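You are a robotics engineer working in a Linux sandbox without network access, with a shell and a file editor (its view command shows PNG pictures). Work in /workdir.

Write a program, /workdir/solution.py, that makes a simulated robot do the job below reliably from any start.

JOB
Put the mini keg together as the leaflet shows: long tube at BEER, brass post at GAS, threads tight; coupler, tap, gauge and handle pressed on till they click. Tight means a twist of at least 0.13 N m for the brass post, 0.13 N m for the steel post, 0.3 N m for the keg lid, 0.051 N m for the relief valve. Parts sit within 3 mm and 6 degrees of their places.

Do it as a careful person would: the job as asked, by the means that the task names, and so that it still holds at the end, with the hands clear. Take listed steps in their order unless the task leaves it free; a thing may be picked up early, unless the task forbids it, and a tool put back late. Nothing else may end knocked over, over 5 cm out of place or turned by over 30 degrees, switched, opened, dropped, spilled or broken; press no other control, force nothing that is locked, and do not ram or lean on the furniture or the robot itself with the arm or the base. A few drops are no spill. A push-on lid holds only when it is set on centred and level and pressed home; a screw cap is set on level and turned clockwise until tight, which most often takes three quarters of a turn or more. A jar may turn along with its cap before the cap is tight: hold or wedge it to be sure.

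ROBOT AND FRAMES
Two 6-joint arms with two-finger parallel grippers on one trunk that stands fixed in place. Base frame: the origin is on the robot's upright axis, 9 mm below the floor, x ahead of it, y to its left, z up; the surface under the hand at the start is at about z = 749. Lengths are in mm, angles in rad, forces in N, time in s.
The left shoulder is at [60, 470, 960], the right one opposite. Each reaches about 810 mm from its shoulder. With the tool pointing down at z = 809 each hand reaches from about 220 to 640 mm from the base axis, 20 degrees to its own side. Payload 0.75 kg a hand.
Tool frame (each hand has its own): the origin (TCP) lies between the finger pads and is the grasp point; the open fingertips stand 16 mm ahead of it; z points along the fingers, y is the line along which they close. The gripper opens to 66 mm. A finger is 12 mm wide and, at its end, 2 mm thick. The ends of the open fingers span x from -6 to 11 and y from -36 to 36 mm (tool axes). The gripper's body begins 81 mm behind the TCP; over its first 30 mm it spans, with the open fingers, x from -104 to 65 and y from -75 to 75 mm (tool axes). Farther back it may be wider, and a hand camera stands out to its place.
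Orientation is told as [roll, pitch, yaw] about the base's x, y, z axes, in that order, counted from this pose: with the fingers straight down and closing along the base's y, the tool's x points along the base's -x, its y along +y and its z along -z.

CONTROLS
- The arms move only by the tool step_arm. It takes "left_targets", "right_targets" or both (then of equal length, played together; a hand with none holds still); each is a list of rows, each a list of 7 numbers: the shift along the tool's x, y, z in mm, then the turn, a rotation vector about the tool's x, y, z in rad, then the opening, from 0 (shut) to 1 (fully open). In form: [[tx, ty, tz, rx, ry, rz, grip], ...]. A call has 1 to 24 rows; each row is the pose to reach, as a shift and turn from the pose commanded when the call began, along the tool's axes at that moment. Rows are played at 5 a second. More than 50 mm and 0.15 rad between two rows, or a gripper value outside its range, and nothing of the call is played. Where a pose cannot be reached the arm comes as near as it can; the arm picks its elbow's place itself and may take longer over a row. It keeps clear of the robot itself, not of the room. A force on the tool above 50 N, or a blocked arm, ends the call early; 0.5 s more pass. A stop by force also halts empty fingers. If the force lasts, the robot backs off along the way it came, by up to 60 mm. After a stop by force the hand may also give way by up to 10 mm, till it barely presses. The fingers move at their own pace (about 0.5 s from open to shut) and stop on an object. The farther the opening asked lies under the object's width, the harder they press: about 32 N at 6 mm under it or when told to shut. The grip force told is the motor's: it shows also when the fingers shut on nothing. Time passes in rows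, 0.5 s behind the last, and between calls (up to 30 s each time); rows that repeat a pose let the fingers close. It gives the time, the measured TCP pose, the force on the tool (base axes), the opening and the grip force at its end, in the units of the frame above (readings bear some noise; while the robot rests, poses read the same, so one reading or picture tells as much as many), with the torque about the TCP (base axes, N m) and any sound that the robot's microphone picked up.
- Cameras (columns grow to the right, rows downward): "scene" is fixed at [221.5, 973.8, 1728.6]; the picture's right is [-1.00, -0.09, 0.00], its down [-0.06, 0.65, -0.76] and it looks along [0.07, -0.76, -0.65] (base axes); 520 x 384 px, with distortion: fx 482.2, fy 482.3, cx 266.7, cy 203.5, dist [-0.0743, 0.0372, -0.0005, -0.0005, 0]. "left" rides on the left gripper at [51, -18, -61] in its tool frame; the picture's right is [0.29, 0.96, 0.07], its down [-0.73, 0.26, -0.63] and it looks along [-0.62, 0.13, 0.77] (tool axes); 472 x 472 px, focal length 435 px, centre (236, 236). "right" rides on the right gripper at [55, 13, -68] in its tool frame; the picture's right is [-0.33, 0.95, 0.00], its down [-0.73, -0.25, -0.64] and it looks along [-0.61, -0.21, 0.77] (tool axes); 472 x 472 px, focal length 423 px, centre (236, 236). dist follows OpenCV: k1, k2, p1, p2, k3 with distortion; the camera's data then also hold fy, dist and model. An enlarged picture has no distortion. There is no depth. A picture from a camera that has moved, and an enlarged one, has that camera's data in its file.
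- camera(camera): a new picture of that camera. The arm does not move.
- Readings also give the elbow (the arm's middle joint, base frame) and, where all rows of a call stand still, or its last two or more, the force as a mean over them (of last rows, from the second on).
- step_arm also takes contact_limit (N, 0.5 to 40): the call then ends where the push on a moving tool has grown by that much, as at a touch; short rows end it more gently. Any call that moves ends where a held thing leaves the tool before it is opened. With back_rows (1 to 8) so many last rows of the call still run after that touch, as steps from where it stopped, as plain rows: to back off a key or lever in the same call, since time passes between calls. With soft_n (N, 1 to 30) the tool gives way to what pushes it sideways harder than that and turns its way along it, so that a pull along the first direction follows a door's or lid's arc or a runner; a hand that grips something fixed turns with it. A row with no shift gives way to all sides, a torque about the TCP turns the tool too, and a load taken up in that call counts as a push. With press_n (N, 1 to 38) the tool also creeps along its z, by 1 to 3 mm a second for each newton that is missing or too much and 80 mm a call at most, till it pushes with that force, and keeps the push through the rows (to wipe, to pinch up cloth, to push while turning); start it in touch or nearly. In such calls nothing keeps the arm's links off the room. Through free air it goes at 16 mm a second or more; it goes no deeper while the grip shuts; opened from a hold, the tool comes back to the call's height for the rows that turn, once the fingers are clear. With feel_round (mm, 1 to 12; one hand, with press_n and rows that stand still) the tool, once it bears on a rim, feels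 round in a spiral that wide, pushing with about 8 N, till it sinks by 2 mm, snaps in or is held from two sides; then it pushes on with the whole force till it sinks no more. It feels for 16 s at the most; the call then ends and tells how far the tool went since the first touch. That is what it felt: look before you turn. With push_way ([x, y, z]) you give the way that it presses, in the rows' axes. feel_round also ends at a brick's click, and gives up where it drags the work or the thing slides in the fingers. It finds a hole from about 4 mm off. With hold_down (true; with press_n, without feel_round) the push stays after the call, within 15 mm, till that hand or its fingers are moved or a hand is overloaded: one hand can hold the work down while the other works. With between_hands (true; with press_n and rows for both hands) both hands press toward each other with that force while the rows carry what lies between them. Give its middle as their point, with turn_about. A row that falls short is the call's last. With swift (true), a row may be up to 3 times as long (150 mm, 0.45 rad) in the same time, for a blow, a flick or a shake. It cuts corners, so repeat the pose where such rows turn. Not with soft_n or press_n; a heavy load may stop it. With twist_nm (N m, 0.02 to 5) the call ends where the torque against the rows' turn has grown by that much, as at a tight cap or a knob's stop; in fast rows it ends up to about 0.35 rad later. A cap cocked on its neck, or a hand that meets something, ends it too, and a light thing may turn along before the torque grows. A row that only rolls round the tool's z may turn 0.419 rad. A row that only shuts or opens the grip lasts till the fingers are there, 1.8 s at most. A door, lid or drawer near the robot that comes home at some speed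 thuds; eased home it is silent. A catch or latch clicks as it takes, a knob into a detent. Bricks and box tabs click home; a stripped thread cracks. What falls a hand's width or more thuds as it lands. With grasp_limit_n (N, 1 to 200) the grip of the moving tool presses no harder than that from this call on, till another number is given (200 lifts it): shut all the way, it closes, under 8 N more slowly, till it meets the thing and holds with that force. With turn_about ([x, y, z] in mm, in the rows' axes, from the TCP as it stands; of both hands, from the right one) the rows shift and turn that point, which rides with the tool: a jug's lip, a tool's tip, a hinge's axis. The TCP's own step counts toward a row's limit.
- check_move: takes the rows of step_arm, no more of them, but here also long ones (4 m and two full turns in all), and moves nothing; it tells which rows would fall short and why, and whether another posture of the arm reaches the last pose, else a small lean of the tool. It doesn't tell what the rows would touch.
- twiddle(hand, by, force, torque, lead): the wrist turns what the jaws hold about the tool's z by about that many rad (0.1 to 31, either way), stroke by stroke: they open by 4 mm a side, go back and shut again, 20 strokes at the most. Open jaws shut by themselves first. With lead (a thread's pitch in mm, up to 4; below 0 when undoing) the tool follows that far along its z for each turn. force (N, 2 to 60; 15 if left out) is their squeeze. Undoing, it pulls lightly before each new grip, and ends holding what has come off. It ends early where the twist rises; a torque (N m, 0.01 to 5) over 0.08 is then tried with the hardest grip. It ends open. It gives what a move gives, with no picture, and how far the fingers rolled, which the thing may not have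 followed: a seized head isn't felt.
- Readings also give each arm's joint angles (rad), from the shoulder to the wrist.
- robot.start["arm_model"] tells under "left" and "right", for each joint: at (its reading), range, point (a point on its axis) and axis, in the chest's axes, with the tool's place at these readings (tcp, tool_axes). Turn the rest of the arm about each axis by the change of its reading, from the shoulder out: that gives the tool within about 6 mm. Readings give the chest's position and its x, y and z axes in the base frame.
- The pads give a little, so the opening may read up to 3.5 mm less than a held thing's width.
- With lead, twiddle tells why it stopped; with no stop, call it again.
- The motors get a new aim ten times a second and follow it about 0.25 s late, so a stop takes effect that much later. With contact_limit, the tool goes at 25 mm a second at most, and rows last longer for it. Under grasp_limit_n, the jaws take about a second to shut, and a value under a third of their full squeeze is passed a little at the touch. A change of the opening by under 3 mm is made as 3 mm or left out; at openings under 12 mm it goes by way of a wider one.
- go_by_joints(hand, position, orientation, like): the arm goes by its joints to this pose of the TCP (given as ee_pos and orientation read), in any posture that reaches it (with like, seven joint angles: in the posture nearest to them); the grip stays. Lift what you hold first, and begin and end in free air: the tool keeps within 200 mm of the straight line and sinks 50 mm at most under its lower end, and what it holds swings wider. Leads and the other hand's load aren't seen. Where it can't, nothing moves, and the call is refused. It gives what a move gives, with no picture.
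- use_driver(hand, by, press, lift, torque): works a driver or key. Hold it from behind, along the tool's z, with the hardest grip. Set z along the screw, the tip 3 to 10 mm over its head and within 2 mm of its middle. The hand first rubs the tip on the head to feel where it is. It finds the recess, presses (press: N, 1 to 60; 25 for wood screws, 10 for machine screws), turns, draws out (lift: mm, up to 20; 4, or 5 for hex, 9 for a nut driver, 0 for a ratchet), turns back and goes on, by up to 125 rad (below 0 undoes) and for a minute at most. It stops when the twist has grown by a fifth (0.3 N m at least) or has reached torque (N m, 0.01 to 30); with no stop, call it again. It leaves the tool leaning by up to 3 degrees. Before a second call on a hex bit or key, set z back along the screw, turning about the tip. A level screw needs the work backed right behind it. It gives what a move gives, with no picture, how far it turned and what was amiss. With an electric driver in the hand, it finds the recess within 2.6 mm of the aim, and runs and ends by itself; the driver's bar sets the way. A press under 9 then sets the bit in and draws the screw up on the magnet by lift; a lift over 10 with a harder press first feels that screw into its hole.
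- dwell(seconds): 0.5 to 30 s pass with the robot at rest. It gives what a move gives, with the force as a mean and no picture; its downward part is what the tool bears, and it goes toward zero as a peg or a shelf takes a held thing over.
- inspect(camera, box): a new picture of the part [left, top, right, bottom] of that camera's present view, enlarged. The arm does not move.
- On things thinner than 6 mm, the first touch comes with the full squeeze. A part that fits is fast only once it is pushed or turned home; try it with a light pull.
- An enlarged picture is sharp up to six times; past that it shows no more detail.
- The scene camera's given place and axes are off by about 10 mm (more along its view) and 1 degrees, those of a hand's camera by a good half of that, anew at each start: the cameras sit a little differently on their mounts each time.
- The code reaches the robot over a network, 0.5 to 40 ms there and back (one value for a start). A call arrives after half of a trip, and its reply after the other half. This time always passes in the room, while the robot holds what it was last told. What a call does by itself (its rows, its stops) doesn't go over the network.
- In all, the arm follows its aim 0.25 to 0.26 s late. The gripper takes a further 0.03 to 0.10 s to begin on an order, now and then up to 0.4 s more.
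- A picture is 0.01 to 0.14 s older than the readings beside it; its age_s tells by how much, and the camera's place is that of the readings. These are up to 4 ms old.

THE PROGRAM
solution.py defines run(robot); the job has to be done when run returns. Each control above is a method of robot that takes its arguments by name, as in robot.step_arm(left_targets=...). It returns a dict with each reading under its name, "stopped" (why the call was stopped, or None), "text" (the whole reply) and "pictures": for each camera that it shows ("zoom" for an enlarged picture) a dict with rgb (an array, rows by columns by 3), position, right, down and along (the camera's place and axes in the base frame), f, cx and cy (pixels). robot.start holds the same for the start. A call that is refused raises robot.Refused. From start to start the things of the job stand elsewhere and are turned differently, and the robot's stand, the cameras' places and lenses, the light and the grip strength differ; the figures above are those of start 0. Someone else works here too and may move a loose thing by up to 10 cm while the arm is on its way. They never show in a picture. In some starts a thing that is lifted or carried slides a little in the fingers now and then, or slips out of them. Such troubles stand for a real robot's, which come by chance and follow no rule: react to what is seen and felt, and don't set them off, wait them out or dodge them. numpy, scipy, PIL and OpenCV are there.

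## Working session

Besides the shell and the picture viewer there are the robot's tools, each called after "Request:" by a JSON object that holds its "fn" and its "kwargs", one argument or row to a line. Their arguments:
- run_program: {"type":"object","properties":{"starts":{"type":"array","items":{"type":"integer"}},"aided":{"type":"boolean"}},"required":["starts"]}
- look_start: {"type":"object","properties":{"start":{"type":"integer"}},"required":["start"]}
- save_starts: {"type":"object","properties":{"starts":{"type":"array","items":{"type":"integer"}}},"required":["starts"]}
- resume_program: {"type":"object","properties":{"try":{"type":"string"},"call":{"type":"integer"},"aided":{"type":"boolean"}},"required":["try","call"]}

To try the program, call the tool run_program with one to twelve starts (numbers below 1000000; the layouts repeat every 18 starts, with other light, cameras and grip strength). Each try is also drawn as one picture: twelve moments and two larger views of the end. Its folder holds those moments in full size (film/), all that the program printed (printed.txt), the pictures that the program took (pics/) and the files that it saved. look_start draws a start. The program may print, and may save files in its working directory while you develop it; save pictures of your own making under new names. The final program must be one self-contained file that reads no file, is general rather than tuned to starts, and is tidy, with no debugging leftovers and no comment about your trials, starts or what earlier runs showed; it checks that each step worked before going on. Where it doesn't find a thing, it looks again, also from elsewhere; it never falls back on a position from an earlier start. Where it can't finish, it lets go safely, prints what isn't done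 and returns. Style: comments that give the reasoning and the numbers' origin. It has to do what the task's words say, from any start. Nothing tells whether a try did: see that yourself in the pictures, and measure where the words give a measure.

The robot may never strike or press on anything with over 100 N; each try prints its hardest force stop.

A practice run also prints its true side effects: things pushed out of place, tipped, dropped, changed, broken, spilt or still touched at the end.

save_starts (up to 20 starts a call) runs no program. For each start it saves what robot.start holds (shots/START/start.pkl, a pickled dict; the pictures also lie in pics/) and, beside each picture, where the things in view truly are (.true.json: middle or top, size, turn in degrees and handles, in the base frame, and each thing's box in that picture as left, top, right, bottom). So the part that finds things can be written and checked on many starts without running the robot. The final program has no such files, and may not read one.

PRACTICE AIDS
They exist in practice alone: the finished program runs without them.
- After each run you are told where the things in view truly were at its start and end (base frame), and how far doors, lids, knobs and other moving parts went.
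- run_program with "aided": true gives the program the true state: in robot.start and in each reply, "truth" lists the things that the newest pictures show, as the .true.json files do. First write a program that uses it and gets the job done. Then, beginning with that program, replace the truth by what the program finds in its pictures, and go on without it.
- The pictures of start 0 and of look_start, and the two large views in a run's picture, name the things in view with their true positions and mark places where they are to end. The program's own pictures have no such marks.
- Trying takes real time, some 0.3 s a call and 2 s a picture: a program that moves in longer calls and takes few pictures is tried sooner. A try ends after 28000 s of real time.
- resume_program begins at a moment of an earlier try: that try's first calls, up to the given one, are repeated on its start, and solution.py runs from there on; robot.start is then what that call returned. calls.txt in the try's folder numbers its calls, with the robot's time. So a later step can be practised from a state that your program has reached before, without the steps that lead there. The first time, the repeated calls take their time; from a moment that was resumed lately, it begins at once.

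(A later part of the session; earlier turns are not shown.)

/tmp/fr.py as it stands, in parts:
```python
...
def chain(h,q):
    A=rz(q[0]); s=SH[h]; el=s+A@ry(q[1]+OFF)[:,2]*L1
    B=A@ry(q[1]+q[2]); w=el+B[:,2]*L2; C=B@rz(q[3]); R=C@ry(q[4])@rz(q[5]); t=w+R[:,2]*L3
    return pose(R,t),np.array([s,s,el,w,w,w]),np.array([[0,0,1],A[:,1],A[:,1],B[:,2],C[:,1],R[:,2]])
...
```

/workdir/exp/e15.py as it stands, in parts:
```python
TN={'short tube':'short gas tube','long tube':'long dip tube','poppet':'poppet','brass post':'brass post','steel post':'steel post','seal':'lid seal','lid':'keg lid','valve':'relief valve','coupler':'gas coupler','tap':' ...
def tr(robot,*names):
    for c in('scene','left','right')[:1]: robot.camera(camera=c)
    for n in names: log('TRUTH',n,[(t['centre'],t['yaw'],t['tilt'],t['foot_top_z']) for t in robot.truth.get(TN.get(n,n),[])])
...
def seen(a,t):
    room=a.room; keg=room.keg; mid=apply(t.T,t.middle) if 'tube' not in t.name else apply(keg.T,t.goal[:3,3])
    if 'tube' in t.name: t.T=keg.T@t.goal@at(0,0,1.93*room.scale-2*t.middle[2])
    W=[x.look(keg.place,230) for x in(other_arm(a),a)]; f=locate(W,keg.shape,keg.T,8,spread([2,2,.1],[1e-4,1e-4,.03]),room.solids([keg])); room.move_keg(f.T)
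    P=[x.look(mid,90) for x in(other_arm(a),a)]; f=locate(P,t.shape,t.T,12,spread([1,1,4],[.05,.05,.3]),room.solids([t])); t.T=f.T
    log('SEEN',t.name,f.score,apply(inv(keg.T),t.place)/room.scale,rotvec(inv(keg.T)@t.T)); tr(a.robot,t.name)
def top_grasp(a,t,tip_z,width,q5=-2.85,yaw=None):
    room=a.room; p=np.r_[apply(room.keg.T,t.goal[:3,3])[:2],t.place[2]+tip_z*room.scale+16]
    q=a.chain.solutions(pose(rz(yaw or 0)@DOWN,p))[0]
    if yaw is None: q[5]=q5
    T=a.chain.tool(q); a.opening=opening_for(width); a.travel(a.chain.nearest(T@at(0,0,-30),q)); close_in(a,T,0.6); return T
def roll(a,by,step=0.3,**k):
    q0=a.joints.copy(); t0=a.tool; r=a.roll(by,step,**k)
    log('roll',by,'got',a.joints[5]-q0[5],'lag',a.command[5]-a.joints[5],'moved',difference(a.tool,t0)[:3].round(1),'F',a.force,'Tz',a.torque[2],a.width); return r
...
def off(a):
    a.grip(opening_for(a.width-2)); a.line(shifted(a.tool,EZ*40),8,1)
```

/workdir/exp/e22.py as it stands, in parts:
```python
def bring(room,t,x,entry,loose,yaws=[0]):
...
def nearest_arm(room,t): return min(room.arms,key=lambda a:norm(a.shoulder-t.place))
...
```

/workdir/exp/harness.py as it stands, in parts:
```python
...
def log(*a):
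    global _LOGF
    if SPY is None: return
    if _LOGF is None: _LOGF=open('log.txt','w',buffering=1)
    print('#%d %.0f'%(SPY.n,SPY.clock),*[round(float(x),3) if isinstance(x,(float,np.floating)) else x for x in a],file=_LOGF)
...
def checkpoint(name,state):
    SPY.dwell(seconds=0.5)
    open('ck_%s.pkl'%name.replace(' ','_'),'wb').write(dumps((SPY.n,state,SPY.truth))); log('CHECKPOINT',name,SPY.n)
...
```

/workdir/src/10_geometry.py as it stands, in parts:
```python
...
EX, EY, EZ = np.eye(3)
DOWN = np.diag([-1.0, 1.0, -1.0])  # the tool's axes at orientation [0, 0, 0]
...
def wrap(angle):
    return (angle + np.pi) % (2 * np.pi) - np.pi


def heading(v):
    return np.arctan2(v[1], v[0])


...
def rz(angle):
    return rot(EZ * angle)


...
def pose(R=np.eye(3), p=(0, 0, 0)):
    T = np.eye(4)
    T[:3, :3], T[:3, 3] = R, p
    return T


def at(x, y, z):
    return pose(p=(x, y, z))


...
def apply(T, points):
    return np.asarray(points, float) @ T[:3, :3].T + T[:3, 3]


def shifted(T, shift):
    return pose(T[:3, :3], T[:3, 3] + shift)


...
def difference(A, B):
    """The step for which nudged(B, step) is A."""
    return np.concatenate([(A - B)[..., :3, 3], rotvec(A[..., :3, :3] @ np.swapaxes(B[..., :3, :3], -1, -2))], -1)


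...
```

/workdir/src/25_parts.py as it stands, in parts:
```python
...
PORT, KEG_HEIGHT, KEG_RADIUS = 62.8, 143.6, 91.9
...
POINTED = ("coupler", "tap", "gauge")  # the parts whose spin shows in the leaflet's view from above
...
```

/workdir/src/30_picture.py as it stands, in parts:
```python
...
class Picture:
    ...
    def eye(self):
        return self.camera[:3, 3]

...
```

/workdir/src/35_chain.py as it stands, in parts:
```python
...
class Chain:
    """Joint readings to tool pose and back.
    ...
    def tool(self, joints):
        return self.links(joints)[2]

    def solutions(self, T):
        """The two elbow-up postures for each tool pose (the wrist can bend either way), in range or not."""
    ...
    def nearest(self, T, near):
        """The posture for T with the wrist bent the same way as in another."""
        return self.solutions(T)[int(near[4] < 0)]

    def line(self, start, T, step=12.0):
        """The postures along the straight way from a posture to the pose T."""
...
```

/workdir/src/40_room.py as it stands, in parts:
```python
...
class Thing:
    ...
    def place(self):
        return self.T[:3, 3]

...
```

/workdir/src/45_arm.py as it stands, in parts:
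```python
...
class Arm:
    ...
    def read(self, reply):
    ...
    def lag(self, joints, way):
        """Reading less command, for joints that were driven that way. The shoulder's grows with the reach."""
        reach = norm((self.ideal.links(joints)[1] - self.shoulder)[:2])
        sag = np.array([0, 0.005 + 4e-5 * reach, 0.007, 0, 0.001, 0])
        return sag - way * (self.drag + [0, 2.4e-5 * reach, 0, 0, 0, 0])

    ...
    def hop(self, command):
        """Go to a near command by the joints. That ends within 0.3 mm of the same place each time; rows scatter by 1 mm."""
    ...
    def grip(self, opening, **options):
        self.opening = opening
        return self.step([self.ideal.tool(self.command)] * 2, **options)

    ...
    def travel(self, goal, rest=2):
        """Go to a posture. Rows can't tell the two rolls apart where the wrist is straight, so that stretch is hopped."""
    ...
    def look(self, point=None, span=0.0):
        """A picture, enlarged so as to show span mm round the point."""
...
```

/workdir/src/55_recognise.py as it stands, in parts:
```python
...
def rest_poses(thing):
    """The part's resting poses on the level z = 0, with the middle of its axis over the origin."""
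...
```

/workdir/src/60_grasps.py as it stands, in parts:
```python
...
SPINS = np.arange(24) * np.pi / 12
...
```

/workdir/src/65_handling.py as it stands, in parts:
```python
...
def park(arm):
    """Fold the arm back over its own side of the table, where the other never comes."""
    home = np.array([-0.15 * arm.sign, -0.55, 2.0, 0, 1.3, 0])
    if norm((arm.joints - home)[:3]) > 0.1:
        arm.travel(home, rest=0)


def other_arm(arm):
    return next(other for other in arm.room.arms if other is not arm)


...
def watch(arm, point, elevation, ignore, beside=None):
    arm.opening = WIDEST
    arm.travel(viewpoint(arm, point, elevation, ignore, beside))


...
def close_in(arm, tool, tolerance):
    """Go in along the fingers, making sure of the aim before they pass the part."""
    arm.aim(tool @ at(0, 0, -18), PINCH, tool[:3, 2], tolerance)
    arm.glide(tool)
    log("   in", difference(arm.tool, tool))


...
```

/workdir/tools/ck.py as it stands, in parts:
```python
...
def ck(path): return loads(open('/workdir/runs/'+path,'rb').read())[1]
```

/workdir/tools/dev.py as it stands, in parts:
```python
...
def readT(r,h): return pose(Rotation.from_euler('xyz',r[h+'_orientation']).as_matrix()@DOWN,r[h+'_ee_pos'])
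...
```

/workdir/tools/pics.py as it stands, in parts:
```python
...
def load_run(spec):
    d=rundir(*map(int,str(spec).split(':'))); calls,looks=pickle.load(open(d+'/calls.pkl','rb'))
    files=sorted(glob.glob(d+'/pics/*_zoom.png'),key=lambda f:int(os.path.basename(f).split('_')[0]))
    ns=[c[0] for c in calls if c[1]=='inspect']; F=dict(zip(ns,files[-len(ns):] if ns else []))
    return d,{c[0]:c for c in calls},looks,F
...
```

```bash
cd /workdir && for f in exp/e7.py exp/lay.py exp/e15.py exp/e22.py exp/harness.py tools/build.py tools/pics.py tools/ck.py tools/dev.py; do echo "#### $f"; cut -c1-400 $f; done
```

```text
#### exp/e7.py
def boot(robot):
    room=Room(); arms=[Arm(robot,s,room) for s in('left','right')]
    unknown=[Thing('clutter',[box(700,1500,190)],at(540,0,760)),Thing('back',[box(300,1500,290)],at(760,0,760))]
    room.things+=unknown
    cal=Calibration(room)
    for a in arms:
        park(a); log('fingers',cal.see_fingers(a),difference(a.mount,cal.mounts[a]))
    t=robot.truth['mini keg'][0]
    keg=Thing('keg',placed(SHAPES['keg'],np.eye(4),room.scale),pose(rz(np.radians(t['yaw'])),t['centre'][:2]+[740+KEG_HEIGHT*room.scale])); room.things.append(keg)
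    for a in arms:
        for q in cal.views(a,keg,12):
            a.travel(q); cal.see_keg(a,keg)
        park(a)
    r=cal.residuals(cal.values); log('cal',room.scale,room.table,keg.place,r[45:].std()); log(cal.values[:40].reshape(2,20)*ARM_DOUBT)
    room.things.remove(unknown[0]); room.things.remove(unknown[1]); room.keg=keg; room.cal=cal
    return room
#### exp/lay.py
LAY={0: [{'name': 'mini keg', 'centre': [440.0, -117.0, 830.0], 'size': [183.0, 183.0, 161.0], 'yaw': -115.0, 'tilt': 0, 'foot_top_z': [749.0, 910.0]}, {'name': 'short gas tube', 'centre': [617.0, 46.0, 772.0], 'size': [13.0, 13.0, 45.0], 'yaw': -85.0, 'tilt': 0, 'foot_top_z': [749.0, 794.0]}, {'name': 'poppet', 'centre': [507.0, 101.0, 785.0], 'size': [11.0, 11.0, 26.0], 'yaw': 74.0, 'tilt': 0, '
#### exp/e15.py
TN={'short tube':'short gas tube','long tube':'long dip tube','poppet':'poppet','brass post':'brass post','steel post':'steel post','seal':'lid seal','lid':'keg lid','valve':'relief valve','coupler':'gas coupler','tap':'beer tap','gauge':'pressure gauge','handle':'tap handle'}
def tr(robot,*names):
    for c in('scene','left','right')[:1]: robot.camera(camera=c)
    for n in names: log('TRUTH',n,[(t['centre'],t['yaw'],t['tilt'],t['foot_top_z']) for t in robot.truth.get(TN.get(n,n),[])])
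def seed(room,U):
    s=room.scale; k=[t for t in U if t['name']=='mini keg'][0]; off=room.keg.place-np.r_[k['centre'][:2],k['foot_top_z'][0]+KEG_HEIGHT*s]; room.parts={}
    for t in U:
        c=np.array(t['centre'])+off; n={v:k for k,v in TN.items()}.get(t['name'])
        if n:
            th=Thing(n,placed(SHAPES[n],np.eye(4),s),np.eye(4)); z=t['foot_top_z'][0]+off[2] if t['tilt']==0 else room.table
            th.foot=np.r_[c[:2],z]; th.T=at(*th.foot)@rest_poses(th)[0 if t['tilt']==0 else 1]; room.things.append(th); room.parts.setdefault(n,[]).append(th)
        elif t['name']!='mini keg': room.things.append(Thing(t['name'],[box(*t['size'][:2],t['size'][2]-(4 if 'board' in t['name'] else 0))],pose(rz(np.radians(t['yaw'])),np.r_[c[:2],room.table])))
def examine(a,t):
    room=a.room; pics=[]; mid=apply(t.T,t.middle)
    for k in range(2):
        watch(a,mid,0.9,[t],pics[0].eye-mid if pics else None); pics.append(a.look(mid,2*t.middle[2]+60))
    f=search_pose(pics,t,t.foot,20,room.solids([t])); t.T=f.T; log('examine',t.name,f.score,t.place,t.T[2,:3])
def fetch(a,t,x,entry,loose,force=200,want=None,anyspin=False):
    room=a.room; keg=room.keg; s=room.scale; park(other_arm(a)); examine(a,t); G=Grasps(t,s)
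    rise=50 if t.name!='long tube' else 60
    pc,pq=reach_costs(a,t.T@G.poses,opening_for(G.widths),rise,[t])
    best=None
    for sp in (SPINS if anyspin else [0]):
        seat=keg.T@pose(rz(sp),[x*s,0,loose*s])
        sc,sq=reach_costs(a,seat@G.poses,opening_for(G.widths-2),(entry-loose)*s+18,[t]); tot=pc+G.best_of_family(sc)+(0 if want is None else want(G))
        i=tot.argmin(); j=np.where(G.families==G.families[i],sc,np.inf).argmin()
        if best is None or tot[i]<best[0]: best=(tot[i],i,j,sq[j],seat)
    c,i,j,q,seat=best; log('plan',t.name,np.isfinite(pc).sum(),np.isfinite(sc).sum(),c,'tilt',G.tilts[i],G.widths[i],pq[i],q)
    assert np.isfinite(c)
    a.opening=opening_for(G.widths[i]); approach(a,t.T@G.poses[i],pq[i])
    f=locate([a.look(apply(t.T@G.poses[i],PINCH),90)],t.shape,t.T,5,spread([1,1,.4],[.01,.01,.03]),room.solids([t])); log('relook',f.score,difference(f.T,t.T)); t.T=f.T
    close_in(a,t.T@G.poses[i],0.8); take(a,t,G.widths[i]); a.line(shifted(a.tool,EZ*rise),8)
    goal=inv(keg.T)@seat@G.poses[j]@inv(G.poses[i]); goal[2,3]=entry*s; t.goal=goal
    a.travel(a.chain.nearest(keg.T@at(0,0,18)@goal@inv(t.in_hand),q)); mouth=apply(keg.T,goal[:3,3])
    watch(other_arm(a),mouth+5*EZ,0.4,[t,keg],(a.tool@a.mount)[:3,3]-mouth)
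    sight_fit(a,keg,mouth+15*EZ); hover(a,t); sight_fit(a,keg,mouth+8*EZ)
def hover(a,t,gap=3):
    keg=a.room.keg; a.aim(shifted(keg.T@t.goal,EZ*gap)@inv(t.in_hand),t.in_hand[:3,3],-EZ,0.4)
def sink(a,t,loose,over=2.5):
    keg=a.room.keg; s=a.room.scale; G=keg.T@t.goal
    if norm((t.place-G[:3,3])[:2])>.5: hover(a,t,2)
    z=keg.place[2]+loose*s; want=t.place[2]; n=0; off=np.zeros(3)
    while t.place[2]>z-4 and want>t.place[2]-over:
        want=min(want,t.place[2])-min(6 if n<4 else 25,max(t.place[2]-z,2)); T=shifted(G,off); T[2,3]=want; a.glide(T@inv(t.in_hand))
        e=(G[:3,3]-t.place)*[1,1,0]; off=np.clip(off+.7*e*(norm(e)>.5),-2,2)
        n+=1; log('sink',apply(inv(keg.T),t.place)/s,'lag',t.place[2]-want,a.force)
def leave(a,t):
    let_go(a); a.line(a.tool@at(0,0,-BACK_OFF),8,1); room=a.room
    if t not in room.fitted: room.fitted.append(t)
    seen(a,t)
def seen(a,t):
    room=a.room; keg=room.keg; mid=apply(t.T,t.middle) if 'tube' not in t.name else apply(keg.T,t.goal[:3,3])
    if 'tube' in t.name: t.T=keg.T@t.goal@at(0,0,1.93*room.scale-2*t.middle[2])
    W=[x.look(keg.place,230) for x in(other_arm(a),a)]; f=locate(W,keg.shape,keg.T,8,spread([2,2,.1],[1e-4,1e-4,.03]),room.solids([keg])); room.move_keg(f.T)
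    P=[x.look(mid,90) for x in(other_arm(a),a)]; f=locate(P,t.shape,t.T,12,spread([1,1,4],[.05,.05,.3]),room.solids([t])); t.T=f.T
    log('SEEN',t.name,f.score,apply(inv(keg.T),t.place)/room.scale,rotvec(inv(keg.T)@t.T)); tr(a.robot,t.name)
def top_grasp(a,t,tip_z,width,q5=-2.85,yaw=None):
    room=a.room; p=np.r_[apply(room.keg.T,t.goal[:3,3])[:2],t.place[2]+tip_z*room.scale+16]
    q=a.chain.solutions(pose(rz(yaw or 0)@DOWN,p))[0]
    if yaw is None: q[5]=q5
    T=a.chain.tool(q); a.opening=opening_for(width); a.travel(a.chain.nearest(T@at(0,0,-30),q)); close_in(a,T,0.6); return T
def roll(a,by,step=0.3,**k):
    q0=a.joints.copy(); t0=a.tool; r=a.roll(by,step,**k)
    log('roll',by,'got',a.joints[5]-q0[5],'lag',a.command[5]-a.joints[5],'moved',difference(a.tool,t0)[:3].round(1),'F',a.force,'Tz',a.torque[2],a.width); return r
def run_down(a,t,T,force,twist=0.06):
    for k in range(7):
        a.grip(0,grasp_limit_n=force); stop=roll(a,2.9-a.joints[5],0.3,twist_nm=twist); tr(a.robot,t.name)
        if stop: break
        a.grip(opening_for(a.width-2)); a.line(shifted(a.tool,EZ*18),9); close_in(a,T,.6)
def tighten(a,t,limit,n=12,step=.04):
    a.grip(0,grasp_limit_n=200)
    for i in range(n):
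        roll(a,step,step)
        if -a.torque[2]>limit: break
    tr(a.robot,t.name,'mini keg')
def off(a):
    a.grip(opening_for(a.width-2)); a.line(shifted(a.tool,EZ*40),8,1)
#### exp/e22.py
def bring(room,t,x,entry,loose,yaws=[0]):
    keg=room.keg; s=room.scale
    while True:
        a=min(room.arms,key=lambda a:norm(a.shoulder-t.place)); park(other_arm(a)); examine(a,t)
        m=Move(room,t,[(keg.T@pose(rz(y),[x*s,0,loose*s]),abs(wrap(y))*.3) for y in yaws],(entry-loose)*s+18); a=m.arm; park(other_arm(a))
        a.opening=opening_for(m.width); approach(a,t.T@m.grasp,m.postures[0])
        f=locate([a.look(apply(t.T@m.grasp,PINCH),90)],t.shape,t.T,5,spread([1,1,.4],[.01,.01,.03]),room.solids([t])); log('relook',f.score,difference(f.T,t.T)); t.T=f.T
        close_in(a,t.T@m.grasp,0.8); take(a,t,m.width); a.line(shifted(a.tool,EZ*LIFT),8)
        t.goal=inv(keg.T)@m.target; z=t.goal[2,3]/s
        if m.final: t.goal[2,3]=entry*s
        a.travel(a.chain.nearest(keg.T@at(0,0,18)@t.goal@inv(t.in_hand),m.postures[1])); mouth=apply(keg.T,t.goal[:3,3])
        if z>-5:
            watch(other_arm(a),mouth+5*EZ,0.4,[t,keg],(a.tool@a.mount)[:3,3]-mouth); sight_fit(a,keg,mouth+25*EZ)
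        hover(a,t)
        if m.final:
            sight_fit(a,keg,mouth+18*EZ); sink(a,t,z); leave(a,t); return a
        sink(a,t,z); let_go(a); a.line(a.tool@at(0,0,-BACK_OFF),8,1); t.foot=np.r_[apply(t.T,t.middle)[:2],room.table if z<-5 else keg.place[2]]
def nearest_arm(room,t): return min(room.arms,key=lambda a:norm(a.shoulder-t.place))
def press(room,t,tip,width):
    a=nearest_arm(room,t); park(other_arm(a)); keg=room.keg; s=room.scale
    y=heading(t.T[:3,0])+(0 if t.name=='gauge' else np.pi/2); turn=0 if t.name=='handle' else wrap(heading(keg.T[:3,0])-heading(t.T[:3,0]))
    y=min((y,y+np.pi),key=lambda y:abs(a.chain.solutions(pose(rz(y+turn/2)@DOWN,t.place))[0][5]))
    T=top_grasp(a,t,tip,width*s,yaw=y); watch(other_arm(a),t.place+5*EZ,0.3,[t,keg],(a.tool@a.mount)[:3,3]-t.place); a.grip(0,grasp_limit_n=200); log('turn',turn,a.width)
    T=nudged(T,np.r_[0,0,0,0,0,turn]); a.glide(T); tr(a.robot,t.name); checkpoint('pre'+t.name,room)
    for d in np.arange(2,32,2):
        a.glide(shifted(T,-EZ*d)); log('press',d,difference(a.tool,T),a.force,a.reply.get('heard'))
        if a.force[2]>36: break
    other_arm(a).look(t.place,100); a.glide(shifted(T,EZ*(a.tool-T)[2,3])); off(a); seen(a,t); checkpoint('on'+t.name,room)
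def main(robot,room):
    L,R=room.arms; P=room.parts; s=room.scale; z=4.4
    t=P['valve'][0]; bring(room,t,0,z+23.95,z+19); checkpoint('valve',room); park(R)
    T=top_grasp(L,t,5,18*s); run_down(L,t,T,6,.05); checkpoint('valvesnug',room); tighten(L,t,1,14); off(L)
    for n,x,entry,loose,tip,w in(('coupler',-PORT,33.95,18,16,26.45),('tap',PORT,33.95,18,16,26.45),('gauge',-PORT,0,0,28,17.14),('handle',PORT,0,0,45,23)):
        t=P[n][0]
        if not entry: entry=apply(inv(room.keg.T),P['tap'][0].place)[2]/s+53.64; loose=entry-8
        bring(room,t,x,entry,loose,SPINS if n in POINTED else [0]); checkpoint(n,room); press(room,t,tip,w)
#### exp/harness.py
# ===== DEV HARNESS =====
import pickle, io, time, base64, sys, zlib
np.set_printoptions(precision=3,suppress=True,linewidth=220)
_LOGF=None; SPY=None
def log(*a):
    global _LOGF
    if SPY is None: return
    if _LOGF is None: _LOGF=open('log.txt','w',buffering=1)
    print('#%d %.0f'%(SPY.n,SPY.clock),*[round(float(x),3) if isinstance(x,(float,np.floating)) else x for x in a],file=_LOGF)
class Spy:
    def __init__(s,robot,n=0):
        s.r=robot; s.start=robot.start; s.Refused=robot.Refused; s.n=n; s.calls=[]; s.truth={}; s.clock=robot.start.get('clock',0); s.note(robot.start); s.looks={}
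    def note(s,r):
        k={}
        for t in r.get('truth') or []: k.setdefault(t['name'],[]).append(t)
        s.truth.update(k)
    def __getattr__(s,name):
        f=getattr(s.r,name)
        def call(**k):
            s.n+=1
            r=f(**k); s.note(r); s.clock=r.get('clock',s.clock)
            s.calls.append((s.n,name,k,{a:(b if a!='pictures' else {c:{x:y for x,y in p.items() if x!='rgb'} for c,p in b.items()}) for a,b in r.items()}))
            known=('stopped','text','clock','truth','pictures','taken')
            ex={a:b for a,b in r.items() if a not in known and not a.startswith(('left_','right_','chest')) and 'joints allow' not in a}
            if r['stopped'] or (ex and name not in('inspect','check_move','camera')): log('  >>',name,r['stopped'],ex)
            return r
        return call
class _P(pickle.Pickler):
    def persistent_id(s,o):
        if isinstance(o,Spy): return 'SPY'
        if isinstance(o,type) and globals().get(o.__name__) is o and o.__module__==Spy.__module__: return o.__name__
        if isinstance(o,np.ndarray) and o.size>100000: return 'BIG'
class _U(pickle.Unpickler):
    def persistent_load(s,i): return np.zeros((472,472,3),np.uint8) if i=='BIG' else globals()[i]
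def dumps(o):
    b=io.BytesIO(); _P(b,4).dump(o); return zlib.compress(b.getvalue())
def loads(b): return _U(io.BytesIO(zlib.decompress(b))).load()
def checkpoint(name,state):
    SPY.dwell(seconds=0.5)
    open('ck_%s.pkl'%name.replace(' ','_'),'wb').write(dumps((SPY.n,state,SPY.truth))); log('CHECKPOINT',name,SPY.n)
_look=Arm.look
def _spy_look(s,*a,**k):
    p=_look(s,*a,**k); p.number=SPY.n
    SPY.looks[SPY.n]=dict(side=s.side,camera=p.camera,f=p.f,centre=p.centre,tool=s.tool,joints=s.joints,width=s.width,scale=s.room.scale,table=s.room.table,things=[(t.name,t.T,t.in_hand is not None) for t in s.room.things])
    return p
Arm.look=_spy_look
RESUME=None
def run(robot):
    global SPY
    SPY=Spy(robot); state=None; t0=time.process_time(); w0=time.time()
    if RESUME:
        SPY.n,state,tr=loads(base64.b64decode(RESUME)); SPY.truth={**tr,**SPY.truth}
    try: main(SPY,state)
    finally:
        pickle.dump((SPY.calls,SPY.looks),open('calls.pkl','wb')); print('calls',SPY.n,'clock',SPY.clock,'cpu %.0f'%(time.process_time()-t0),'wall %.0f'%(time.time()-w0))
#### tools/build.py
#!/usr/bin/env python3
"""build.py exp/eN.py [checkpoint file] -> dev solution.py"""
import sys,glob,base64
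s='\n\n'.join(open(f).read() for f in sorted(glob.glob('/workdir/src/*.py')))+'\n\n'+open('/workdir/exp/harness.py').read()
for a in sys.argv[1:]:
    s+='\nRESUME=%r\n'%base64.b64encode(open(a,'rb').read()) if a.endswith('.pkl') else '\n'+open(a).read()
compile(s,'solution.py','exec'); open('/workdir/solution.py','w').write(s)
#### tools/pics.py
#!/usr/bin/env python3
"""pics.py RUN[:start] cols size calls... [-o] -> /tmp/m.png ; pictures by CALL number (a-b ranges); -o overlays the model as believed at the time"""
exec(open('/workdir/tools/dev.py').read())
def load_run(spec):
    d=rundir(*map(int,str(spec).split(':'))); calls,looks=pickle.load(open(d+'/calls.pkl','rb'))
    files=sorted(glob.glob(d+'/pics/*_zoom.png'),key=lambda f:int(os.path.basename(f).split('_')[0]))
    ns=[c[0] for c in calls if c[1]=='inspect']; F=dict(zip(ns,files[-len(ns):] if ns else []))
    return d,{c[0]:c for c in calls},looks,F
def get_pic(looks,F,n):
    L=looks[n]; p=Picture(dict(rgb=cv2.imread(F[n])[...,::-1].copy(),f=L['f'],cx=L['centre'][0]+.5,cy=L['centre'][1]+.5),L['camera'])
    for finger in fingers(L['width']): p.cover(apply(L['tool'],np.vstack([finger[:4],finger[:4]+1.4*(finger[4:]-finger[:4])])))
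    return p
if __name__=='__main__' and 'pics.py' in sys.argv[0]:
    d,C,looks,F=load_run(sys.argv[1]); ims=[]
    for a in sys.argv[4:]:
        if a=='-o': continue
        r=list(map(int,a.split('-')))
        for n in sorted(F):
            if r[0]<=n<=r[-1] and n in looks:
                L=looks[n]; p=get_pic(looks,F,n); it=[(placed(SHAPES[k],np.eye(4),L['scale']),T) for k,T,h in L['things'] if k in SHAPES] if '-o' in sys.argv else []
                ims.append(draw(p,it,'%d %s'%(n,L['side']),int(sys.argv[3])))
    grid(ims,int(sys.argv[2])); print(len(ims))
#### tools/ck.py
exec(open('/workdir/tools/pics.py').read()); exec(open('/workdir/exp/harness.py').read())
def ck(path): return loads(open('/workdir/runs/'+path,'rb').read())[1]
#### tools/dev.py
import glob,pickle,sys,time,json,os
for _f in sorted(glob.glob('/workdir/src/*.py')): exec(compile(open(_f).read(),_f,'exec'))
exec(open('/workdir/tools/pl.py').read())
np.set_printoptions(precision=3,suppress=True,linewidth=200)
def campose(p):
    R=np.array([p['right'],p['down'],p['along']]).T
    u,_,v=np.linalg.svd(R); return pose(u@v,p['position'])
def readT(r,h): return pose(Rotation.from_euler('xyz',r[h+'_orientation']).as_matrix()@DOWN,r[h+'_ee_pos'])
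def rundir(n,s=None): return sorted(glob.glob('/workdir/runs/%03d_start%s'%(n,'*' if s is None else s)))[0]
def draw(pic,items,text='',size=None,flip=True):
    k=2; im=cv2.resize(pic.rgb[...,::-1],None,fx=k,fy=k,interpolation=cv2.INTER_CUBIC)
    for it,c in zip(items,[(0,255,0),(255,0,255),(255,255,0),(0,128,255)]*9):
        for u in pic.outline(*it)[1]: cv2.circle(im,(int(((u[0]+.5)*k-.5)*8),int(((u[1]+.5)*k-.5)*8)),12,c,-1,cv2.LINE_AA,3)
    if flip: im=im[::-1,::-1]
    im=cv2.resize(im,(size or 472,)*2,interpolation=cv2.INTER_AREA)
    for i,t in enumerate(text.split('\n')): cv2.putText(im,t,(3,14+15*i),0,.45,(0,255,255))
    return im
```

```bash
cd /workdir && ls runs/030_start7 runs/030_start7/film && grep -n "press\|turn\|TRUTH\|SEEN" runs/030_start7/log.txt | tail -60 | cut -c1-200
```

```text
runs/030_start7:
calls.pkl
calls.txt
ck_coupler.pkl
ck_oncoupler.pkl
ck_ontap.pkl
ck_precoupler.pkl
ck_pretap.pkl
ck_tap.pkl
ck_valve.pkl
ck_valvesnug.pkl
film
film.png
log.txt
pics
printed.txt
solution.py

runs/030_start7/film:
00_687s.png
01_765s.png
02_806s.png
03_884s.png
04_923s.png
05_958s.png
06_976s.png
07_1054s.png
08_1095s.png
09_1158s.png
10_1177s.png
11_1225s.png
34:#638 884 SEEN valve 0.649 [ 0.003 -0.109 26.189] [0.004 0.006 1.053]
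35:#639 884 TRUTH valve [([321.0, 41.0, 939.0], 52.0, 0, [925.0, 952.0])]
41:#650 904 TRUTH valve [([321.0, 41.0, 937.0], 81.0, 0, [923.0, 951.0])]
47:#662 923 TRUTH valve [([321.0, 41.0, 936.0], 113.0, 0, [922.0, 950.0])]
53:#674 941 TRUTH valve [([321.0, 41.0, 935.0], 147.0, 0, [921.0, 949.0])]
59:#684 958 TRUTH valve [([321.0, 41.0, 934.0], -121.0, 0, [920.0, 948.0])]
75:#701 976 TRUTH valve [([321.0, 41.0, 934.0], -136.0, 0, [920.0, 948.0])]
76:#701 976 TRUTH mini keg [([321.0, 41.0, 825.0], -177.0, 0, [735.0, 914.0])]
96:#751 1054 SEEN coupler 0.531 [-62.669   0.486  17.458] [ 0.007  0.005 -2.049]
97:#752 1054 TRUTH coupler [([398.0, 41.0, 945.0], 65.0, 0, [915.0, 975.0])]
103:#764 1075 turn 2.049 28.6
104:#766 1077 TRUTH coupler [([391.0, 52.0, 945.0], -178.0, 0, [915.0, 975.0])]
106:#768 1079 press 2 [-0.006  0.087  0.427 -0.009 -0.     0.001] [ 7.2 -8.9  2.8] None
107:#769 1080 press 4 [ 0.095 -0.011  0.425 -0.011 -0.002  0.001] [ 3.4 -6.1  1.8] None
108:#770 1081 press 6 [-0.008  0.092  0.417 -0.013 -0.005  0.002] [ 5.3 -7.2  4.7] None
109:#771 1081 press 8 [ 0.092 -0.007  0.315 -0.015 -0.006  0.002] [ 4.  -6.   4.6] None
110:#772 1082 press 10 [ 0.091 -0.004  0.31  -0.017 -0.008  0.002] [ 2.5 -5.6  6.9] None
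111:#773 1083 press 12 [ 0.091 -0.003  0.307 -0.018 -0.009  0.002] [ 3.3 -5.8  7.4] None
112:#774 1084 press 14 [-0.011 -0.002  0.302 -0.022 -0.011  0.002] [ 2.2 -4.2  8.4] None
113:#775 1084 press 16 [-0.011  0.001  0.297 -0.023 -0.013  0.003] [ 1.6 -3.7 10.3] None
114:#776 1085 press 18 [-0.014  0.103  0.192 -0.027 -0.015  0.003] [ 0.7 -2.6 11. ] None
115:#777 1086 press 20 [-0.013  0.004  0.19  -0.029 -0.016  0.003] [ 0.9 -3.2 12. ] None
116:#778 1087 press 22 [-0.013 -0.094 -0.015 -0.032 -0.018  0.001] [ 0.3 -2.1 12.5] None
117:#779 1087 press 24 [-0.115 -0.092 -0.02  -0.036 -0.02   0.001] [ 0.6 -1.7 13.3] None
118:#780 1088 press 26 [-0.014 -0.189 -0.024 -0.038 -0.023  0.001] [-0.3  0.  14.7] None
119:#781 1089 press 28 [-0.115 -0.189 -0.127 -0.041 -0.024  0.001] [-1.1 -0.2 16.3] None
120:#782 1090 press 30 [-0.116 -0.187 -0.132 -0.045 -0.026  0.001] [-2.4  0.1 17. ] None
121:#790 1094 SEEN coupler 0.417 [-62.879   0.223  16.975] [-0.002  0.013 -2.065]
122:#791 1094 TRUTH coupler [([392.0, 52.0, 945.0], 179.0, 0, [915.0, 975.0])]
144:#837 1157 SEEN tap 0.534 [62.648  0.069 17.147] [-0.    -0.001  0.031]
145:#838 1157 TRUTH tap [([249.0, 55.0, 945.0], -175.0, 0, [915.0, 975.0])]
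150:#848 1176 turn -0.031 28.6
151:#850 1177 TRUTH tap [([249.0, 56.0, 945.0], -177.0, 0, [915.0, 975.0])]
153:#852 1179 press 2 [ 0.224  0.916 -0.903  0.005 -0.001  0.006] [-2.1  1.9  4.2] None
154:#853 1180 press 4 [ 0.431  0.42  -0.909  0.001 -0.003  0.007] [ 0.6 -1.1  5.8] None
155:#854 1180 press 6 [ 0.632  0.32  -1.01  -0.001 -0.003  0.007] [0.3 0.7 9.5] None
156:#855 1181 press 8 [ 0.734  0.224 -1.115 -0.002 -0.005  0.007] [-0.8 -0.3 16.4] None
157:#856 1182 press 10 [ 0.837  0.127 -1.221 -0.006 -0.007  0.005] [-1.1  0.6 19.4] None
158:#857 1182 press 12 [ 0.837  0.228 -1.227 -0.011 -0.009  0.005] [-1.9  0.7 20.3] None
159:#858 1183 press 14 [ 0.838  0.227 -1.23  -0.015 -0.009  0.005] [-1.2  2.5 21.8] None
160:#859 1184 press 16 [ 0.842  0.03  -1.334 -0.017 -0.011  0.005] [-2.3  2.6 24.6] None
162:#860 1185 press 18 [ 0.441  0.129 -2.234 -0.018 -0.011  0.005] [-1.7  6.2 25.2] snap
163:#861 1186 press 20 [ 0.541  0.129 -2.334 -0.018 -0.011  0.005] [-2.3  5.9 27.2] None
164:#862 1186 press 22 [ 0.541  0.129 -2.336 -0.02  -0.011  0.005] [-3.5  6.5 30.2] None
165:#863 1187 press 24 [ 0.545  0.032 -2.342 -0.023 -0.013  0.005] [-4.7  8.1 32.9] None
166:#864 1188 press 26 [ 0.546  0.033 -2.448 -0.029 -0.014  0.005] [-5.2  8.3 34.4] None
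167:#865 1189 press 28 [ 0.548 -0.067 -2.848 -0.03  -0.014  0.005] [-5.4  9.5 35.3] None
168:#866 1189 press 30 [ 0.65  -0.267 -3.348 -0.032 -0.015  0.005] [-5.2  9.1 35.9] None
169:#874 1193 SEEN tap 0.41 [63.094  0.627 16.546] [-0.001 -0.002  0.025]
170:#875 1193 TRUTH tap [([249.0, 55.0, 944.0], -177.0, 0, [914.0, 974.0])]
```

View /workdir/start0/pics/000_scene.png

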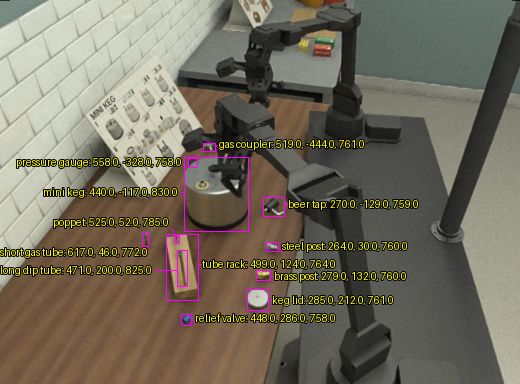

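```bash
cd /workdir && cat > /tmp/k.py <<'E'
exec(open('/workdir/tools/ck.py').read())
d,C,looks,F=load_run('30')
def jac(ch,q):
    T=ch.tool(q); return np.array([difference(ch.tool(q+1e-5*e),T)/1e-5 for e in np.eye(6)]).T
for rng in (range(760,784),range(845,868)):
  rows=[]
  for n in rng:
    c=C[n]
    if c[1]!='go_by_joints': continue
    side=c[2]['hand']; sg=1 if side=='left' else -1; signs=np.array([-sg,1,1,-sg,1,-sg]); ch=Chain(np.array([60,470.*sg,960]))
    cmd=np.delete(c[2]['like'],2)*signs; q=ch.nearest(readT(c[3],side),cmd); J=jac(ch,q)
    tau=J[:3].T@c[3][side+'_contact_force']/1000+J[3:].T@c[3][side+'_torque']
    print(n,side,((q-cmd)*1000).round(1),tau.round(2)); rows.append(np.r_[q-cmd,tau])
  rows=np.array(rows); print(q,[np.polyfit(rows[:,i],rows[:,6+i],1).round(2) for i in range(6)])
E
python3 /tmp/k.py
```

```text
760 left [ 3.3  8.7  9.1 -2.6  0.5 -3.8] [ 0.07  1.37  2.71 -0.02  2.04 -0.02]
761 left [ -2.8  56.5 -15.2   3.2  14.1   2.6] [-0.37 -1.28 -2.84 -0.09 -2.26  0.05]
762 left [ -2.   55.6 -14.9   2.2  16.5   1.1] [-0.27 -0.88 -2.43 -0.04 -1.93  0.  ]
765 left [-1.7 44.7  4.  -0.2 -1.9  5. ] [ 0.4  -0.05 -1.76  0.17 -1.69  0.02]
768 left [-1.6 42.4  2.2 -0.6  0.   2.1] [ 0.13 -1.5  -3.05 -0.01 -2.17 -0.  ]
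769 left [-1.4 40.6 -1.3 -1.   3.1  2.3] [-0.62 -0.86 -1.77 -0.24 -1.2   0.05]
770 left [-1.7 35.4  1.4 -0.3  1.4  0.9] [-0.11 -2.45 -3.08 -0.06 -1.62 -0.01]
771 left [-1.6 33.6 -1.7 -0.7  4.1  1.1] [-0.26 -2.34 -2.66 -0.12 -1.24 -0.02]
772 left [-1.7 30.4 -2.6 -0.2  5.4  0.8] [-0.76 -3.5  -3.05 -0.27 -0.94 -0.02]
773 left [-1.8 28.6 -6.   0.   9.2  0.7] [-0.53 -3.75 -3.31 -0.19 -1.04  0.02]
774 left [-1.7 23.4 -3.4 -0.7  7.4  0.8] [-0.42 -4.25 -3.21 -0.21 -0.65 -0.03]
775 left [-2.1 20.9 -5.6  0.3 10.1  0.3] [-0.55 -5.21 -3.58 -0.23 -0.46  0.01]
776 left [-1.7 15.6 -2.4 -0.4  7.8  0.7] [-0.57 -5.61 -3.54 -0.21 -0.22  0.01]
777 left [-1.7 13.2 -4.7 -0.8 10.3  0.6] [-0.65 -6.08 -3.91 -0.24 -0.28 -0.02]
778 left [-1.7  9.4 -3.9 -1.   9.7  2.5] [-0.55 -6.35 -3.83 -0.22 -0.06 -0.02]
779 left [-1.6  4.1 -1.1 -1.8  7.8  2.6] [-0.26 -6.8  -4.08 -0.17 -0.07 -0.05]
780 left [-1.7  1.3 -2.7 -1.3  9.4  2.4] [-0.18 -7.52 -4.1  -0.09  0.31  0.05]
781 left [-1.5 -2.7 -1.9 -2.3  9.5  2.6] [-0.54 -8.36 -4.52 -0.25  0.36 -0.  ]
782 left [-1.2 -7.7  0.5 -3.1  7.8  2.8] [-1.02 -8.72 -4.52 -0.41  0.55  0.03]
[-0.913  0.649  0.971  0.002  1.465 -2.511] [array([74.79, -0.26]), array([119.97,  -6.77]), array([115.24,  -2.67]), array([29.1 , -0.14]), array([-5.58, -0.62]), array([ 5.71, -0.01])]
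845 left [-3.5  5.  -5.2  0.2  5.8  0.4] [-0.59 -1.22 -1.27 -0.26 -0.35 -0.01]
846 left [-3.4  3.7 -2.2  1.   6.  -0.2] [-0.46 -0.61 -0.87 -0.26 -0.33 -0.02]
849 left [-1.5  3.9 -0.8 -0.6  5.7 -3.8] [ 0.04 -1.75 -0.18  0.02  0.62 -0.03]
852 left [-1.9  3.1 -5.6 -0.2 12.2 -2.2] [-0.55 -1.93 -0.54 -0.21  0.54  0.  ]
853 left [-2.1  0.3 -8.1  0.2 12.9 -3.5] [ 0.05 -2.62 -1.89  0.03 -0.11  0.  ]
854 left [ -1.5  -1.8 -11.1  -0.6  16.2  -2.8] [ 0.28 -4.24 -2.41  0.09  0.35 -0.02]
855 left [ -2.   -4.  -14.    1.   19.7  -3.7] [-0.39 -7.45 -4.51 -0.11  0.3  -0.01]
856 left [ -2.   -8.2 -13.7   1.4  19.1  -1.9] [-0.34 -8.8  -5.1  -0.11  0.53 -0.01]
857 left [ -1.6 -13.7 -11.7   0.5  17.6  -1.3] [-0.68 -9.21 -5.28 -0.24  0.59 -0.01]
858 left [ -1.  -17.9 -11.7  -1.   18.1  -0.4] [-0.02 -9.92 -5.39 -0.    0.83 -0.03]
859 left [ -1.6 -20.7 -13.7   0.1  20.3  -1.4] [ -0.51 -11.25  -6.1   -0.14   0.9    0.01]
860 left [ -2.2 -23.3 -13.3  -0.2  21.6  -1.9] [  0.45 -11.66  -5.64   0.17   1.33  -0.01]
861 left [ -2.  -24.9 -17.3  -0.2  27.1  -1.7] [  0.13 -12.38  -6.01   0.01   1.55  -0.01]
862 left [ -1.7 -28.  -19.1  -1.   30.2  -1.3] [ -0.25 -13.7   -6.56  -0.17   1.8   -0.04]
863 left [ -2.1 -32.  -19.6  -0.2  31.1  -2. ] [ -0.47 -15.01  -6.93  -0.27   2.1   -0.04]
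864 left [ -1.5 -37.9 -16.5  -1.5  28.   -1.3] [ -0.68 -15.74  -7.32  -0.3    2.1   -0.01]
865 left [ -1.5 -39.8 -18.9  -1.9  31.4  -1.2] [ -0.55 -16.24  -7.37  -0.22   2.23   0.  ]
866 left [ -1.1 -41.9 -20.7  -2.6  33.4  -0.7] [ -0.55 -16.45  -7.59  -0.23   2.21   0.02]
[-1.164  0.409  1.387  0.011  1.306  0.374] [array([68.47, -0.15]), array([336.35,  -3.7 ]), array([406.14,   0.54]), array([12.5 , -0.12]), array([88.07, -0.79]), array([ 1.24, -0.01])]
```

```bash
cd /workdir && cat exp/e18.py exp/e19.py; cat > exp/e23.py <<'E'
def bear(a,T,force):
    here=shifted(T,EZ*(a.tool-T)[2,3]); goal=a.chain.nearest(here,a.joints)
    levers=(here[2,3]-a.chain.tool(goal+1e-3*np.eye(6))[:,2,3])
    way=np.where(abs(levers)>.05,np.sign(levers),a.way)
    a.hop(goal-a.lead-a.lag(goal,way)+a.lag(goal,a.way)+force*levers/300)
def push(room,t,top,opening,yaw=None,limit=36):
    a=nearest_arm(room,t); keg=room.keg; s=room.scale
    if yaw is None: yaw=heading(t.T[:3,0])+np.pi/2
    y=min((yaw,yaw+np.pi),key=lambda y:abs(a.chain.solutions(pose(rz(y)@DOWN,t.place))[0][5]))
    T=pose(rz(y)@DOWN,np.r_[apply(keg.T,t.goal[:3,3])[:2],t.place[2]+top*s])@at(-3.2,0,-16); q=a.chain.solutions(T)[0]
    park(other_arm(a)); a.opening=opening; a.travel(a.chain.nearest(T@at(0,0,-35),q)); watch(other_arm(a),t.place+5*EZ,0.3,[t,keg],(a.tool@a.mount)[:3,3]-t.place); close_in(a,T,.6); log('width',a.width,a.force)
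    for f in np.arange(0,70,4):
        bear(a,T,f); log('push',f,difference(a.tool,T),a.force,a.width,a.reply.get('heard'))
        if a.force[2]>limit: break
    other_arm(a).look(t.place+25*EZ,120); bear(a,T,0); a.line(shifted(T,EZ*40),8,1); seen(a,t); checkpoint('on'+t.name,room)
def refoot(robot,room,t):
    tr(robot,t.name,'mini keg'); k=robot.truth['mini keg'][0]; t.foot=np.r_[np.array(robot.truth[TN[t.name]][0]['centre'][:2])+room.keg.place[:2]-k['centre'][:2],room.table]; t.T=at(*t.foot)@rest_poses(t)[1]
def turn(room,t,tip,width):
    a=nearest_arm(room,t); park(other_arm(a)); keg=room.keg; s=room.scale
    y=heading(t.T[:3,0])+(0 if t.name=='gauge' else np.pi/2); turn=wrap(heading(keg.T[:3,0])-heading(t.T[:3,0]))
    y=min((y,y+np.pi),key=lambda y:abs(a.chain.solutions(pose(rz(y+turn/2)@DOWN,t.place))[0][5]))
    T=top_grasp(a,t,tip,width*s,yaw=y); a.grip(0,grasp_limit_n=12); log('turn',turn,a.width)
    roll(a,-turn,.2); t.T=t.T@pose(rz(turn)); off(a); tr(a.robot,t.name,'mini keg')
def main(robot,room):
    L,R=room.arms; P=room.parts; s=room.scale
    t=P['coupler'][0]; t.T[:3,:3]=room.keg.T[:3,:3]; push(room,t,43.09,13*s)
    for n,x,top,w in(('gauge',-PORT,53.3,8),('handle',PORT,62.93,5)):
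        t=P[n][0]; refoot(robot,room,t); entry=16.5+53.64; loose=entry-10
        bring(room,t,x,entry,loose,SPINS if n in POINTED else [0]); checkpoint(n,room)
        if n=='gauge': turn(room,t,28,17.14)
        push(room,t,top,w)
E
python3 tools/build.py exp/e7.py exp/lay.py exp/e15.py exp/e22.py exp/e23.py runs/030_start7/ck_ontap.pkl
```

```text
def goj(a,c):
    a.command=c.copy(); T=a.ideal.tool(c)
    try: a.read(a.robot.go_by_joints(hand=a.side, position=T[:3, 3].tolist(), like=np.insert(c * a.signs, 2, 0).tolist(),orientation=Rotation.from_matrix(T[:3, :3] @ DOWN).as_euler("xyz").tolist()))
    except a.robot.Refused as e: print('REFUSED',e)
def main(robot,room):
    a,R=room.arms; t=a.held; keg=room.keg; s=room.scale; tip=t.in_hand[:3,3]
    a.line(shifted(a.tool,EZ*5),4,1); q0=a.joints.copy(); rng=np.random.default_rng(0); print(q0); print(a.chain.rates(q0,tip).round())
    for d in ([15,55,30,18,22,15],[10,48,22,12,15,0],[8,42,16,8,10,0],[12,0,0,14,18,0],[12,0,25,14,18,0]):
        d=np.array(d)*1e-3; E=[]; t0=robot.clock
        for i in range(9):
            c=q0+rng.uniform(-1,1,6)*.002
            goj(a,c-d); p=t.place.copy(); goj(a,c); E.append(a.joints-c)
        E=np.array(E[1:]); print(d*1e3,(p-t.place).round(1),(E.mean(0)*1e3).round(1),(E.std(0)*1e3).round(1),(E@a.chain.rates(q0,tip).T).std(0).round(2),round((robot.clock-t0)/9,1))
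    d=np.array([15,55,30,18,22,15])*1e-3; off=np.zeros(3); G=keg.T@t.goal@inv(t.in_hand)
    for i in range(3):
        c=a.chain.nearest(shifted(G,off+EZ*3),q0); goj(a,c-d); goj(a,c); miss=G[:3,3]+EZ*3-a.tool[:3,3]; off+=miss*(1 if i==0 else .6); print('miss',miss)
    for z in(-1,-5,-10,-15,-19,-23,-27,-30):
        goj(a,a.chain.nearest(shifted(G,off+EZ*z),q0)); print(z,a.tool[:3,3]-G[:3,3],a.force,robot.clock)
    tr(robot,'steel post'); print(robot.truth['steel post'])
def main(robot,room):
    def snap():
        robot.inspect(camera='right',box=[166,166,306,306]); r=robot.camera(camera='left'); print([(t['centre'],t['tilt'],t['foot_top_z']) for t in r['truth'] if t['name'] in('poppet','long dip tube')])
    snap()
    for w in(8,12,13,16,22):
        r=robot.step_arm(left_targets=[[0,0,0,0,0,0,w/66]]*2); print(w,r['left_grip_width'],r['left_grasp_force'],r.get('heard')); snap()
```

Request:
{"fn": "resume_program", "kwargs": {
  "try": "030_start7",
  "call": 876,
  "aided": true
}}

```text
start 7: the program crashed; ended at 1315 s after 102 calls; force stops 0; side effects: keg gauge is still touched; picture: runs/031_start7/film.png
truly, at the start (base frame, mm): mini keg middle [319.0, 37.0, 825.0], turned -175.0 degrees; short gas tube middle [326.0, 323.0, 760.0], turned 88.0 degrees; poppet middle [557.0, 260.0, 775.0], turned 30.0 degrees; long dip tube middle [535.0, 376.0, 819.0], turned -54.0 degrees; poppet middle [568.0, 203.0, 775.0], turned -33.0 degrees; lid seal middle [486.0, -172.0, 757.0], turned -75.0 degrees; brass post middle [372.0, 235.0, 753.0], turned -105.0 degrees; gas coupler middle [567.0, 59.0, 749.0], turned 172.0 degrees; steel post middle [432.0, 257.0, 747.0], turned -74.0 degrees; beer tap middle [317.0, -358.0,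 746.0], turned 79.0 degrees; keg lid middle [316.0, 408.0, 748.0], turned -104.0 degrees; relief valve middle [324.0, 239.0, 745.0], turned -104.0 degrees; pressure gauge middle [415.0, -196.0, 745.0], turned -71.0 degrees; tap handle middle [413.0, -127.0, 746.0], turned 151.0 degrees; tube rack middle [552.0, 287.0, 751.0], turned -79.0 degrees; drying board middle [505.0, -244.0, 746.0], turned -75.0 degrees
truly, at the end (base frame, mm): mini keg middle [332.0, 37.0, 825.0], turned 176.0 degrees; poppet middle [402.0, 34.0, 918.0], turned 5.0 degrees; poppet middle [263.0, 42.0, 918.0], turned -106.0 degrees; lid seal middle [331.0, 37.0, 898.0], turned -84.0 degrees; brass post middle [402.0, 33.0, 916.0], turned -14.0 degrees; gas coupler middle [403.0, 40.0, 944.0], turned 172.0 degrees; steel post middle [262.0, 42.0, 916.0], turned -150.0 degrees; beer tap middle [263.0, 60.0, 944.0], turned 176.0 degrees; keg lid middle [332.0, 37.0, 914.0], turned 45.0 degrees; relief valve middle [332.0, 37.0, 934.0], turned -142.0 degrees; pressure gauge middle [402.0, 33.0, 992.0], turned 176.0 degrees; tap handle middle [414.0, -127.0, 746.0], turned 151.0 degrees; drying board middle [505.0, -244.0, 746.0], turned -75.0 degrees; tube rack middle [549.0, 286.0, 751.0], turned -80.0 degrees; mini keg leaflet middle [714.0, -179.0, 859.0], turned -89.0 degrees
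calls 978 clock 1315.1 cpu 6 wall 154
Traceback (most recent call last):
  File "solution.py", line 1410, in run
    try: main(SPY,state)
         ~~~~^^^^^^^^^^^
  File "solution.py", line 1578, in main
    push(room,t,top,w)
    ~~~~^^^^^^^^^^^^^^
  File "solution.py", line 1560, in push
    bear(a,T,f); log('push',f,difference(a.tool,T),a.force,a.width,a.reply.get('heard'))
    ~~~~^^^^^^^
  File "solution.py", line 1552, in bear
    a.hop(goal-a.lead-a.lag(goal,way)+a.lag(goal,a.way)+force*levers/300)
    ~~~~~^^^^^^^^^^^^^^^^^^^^^^^^^^^^^^^^^^^^^^^^^^^^^^^^^^^^^^^^^^^^^^^^
  File "solution.py", line 831, in hop
    raise Trouble(f"the {self.side} arm was refused a move: {refusal}") from None
<run_path>.Trouble: the left arm was refused a move: it found no way there; nothing moved
```

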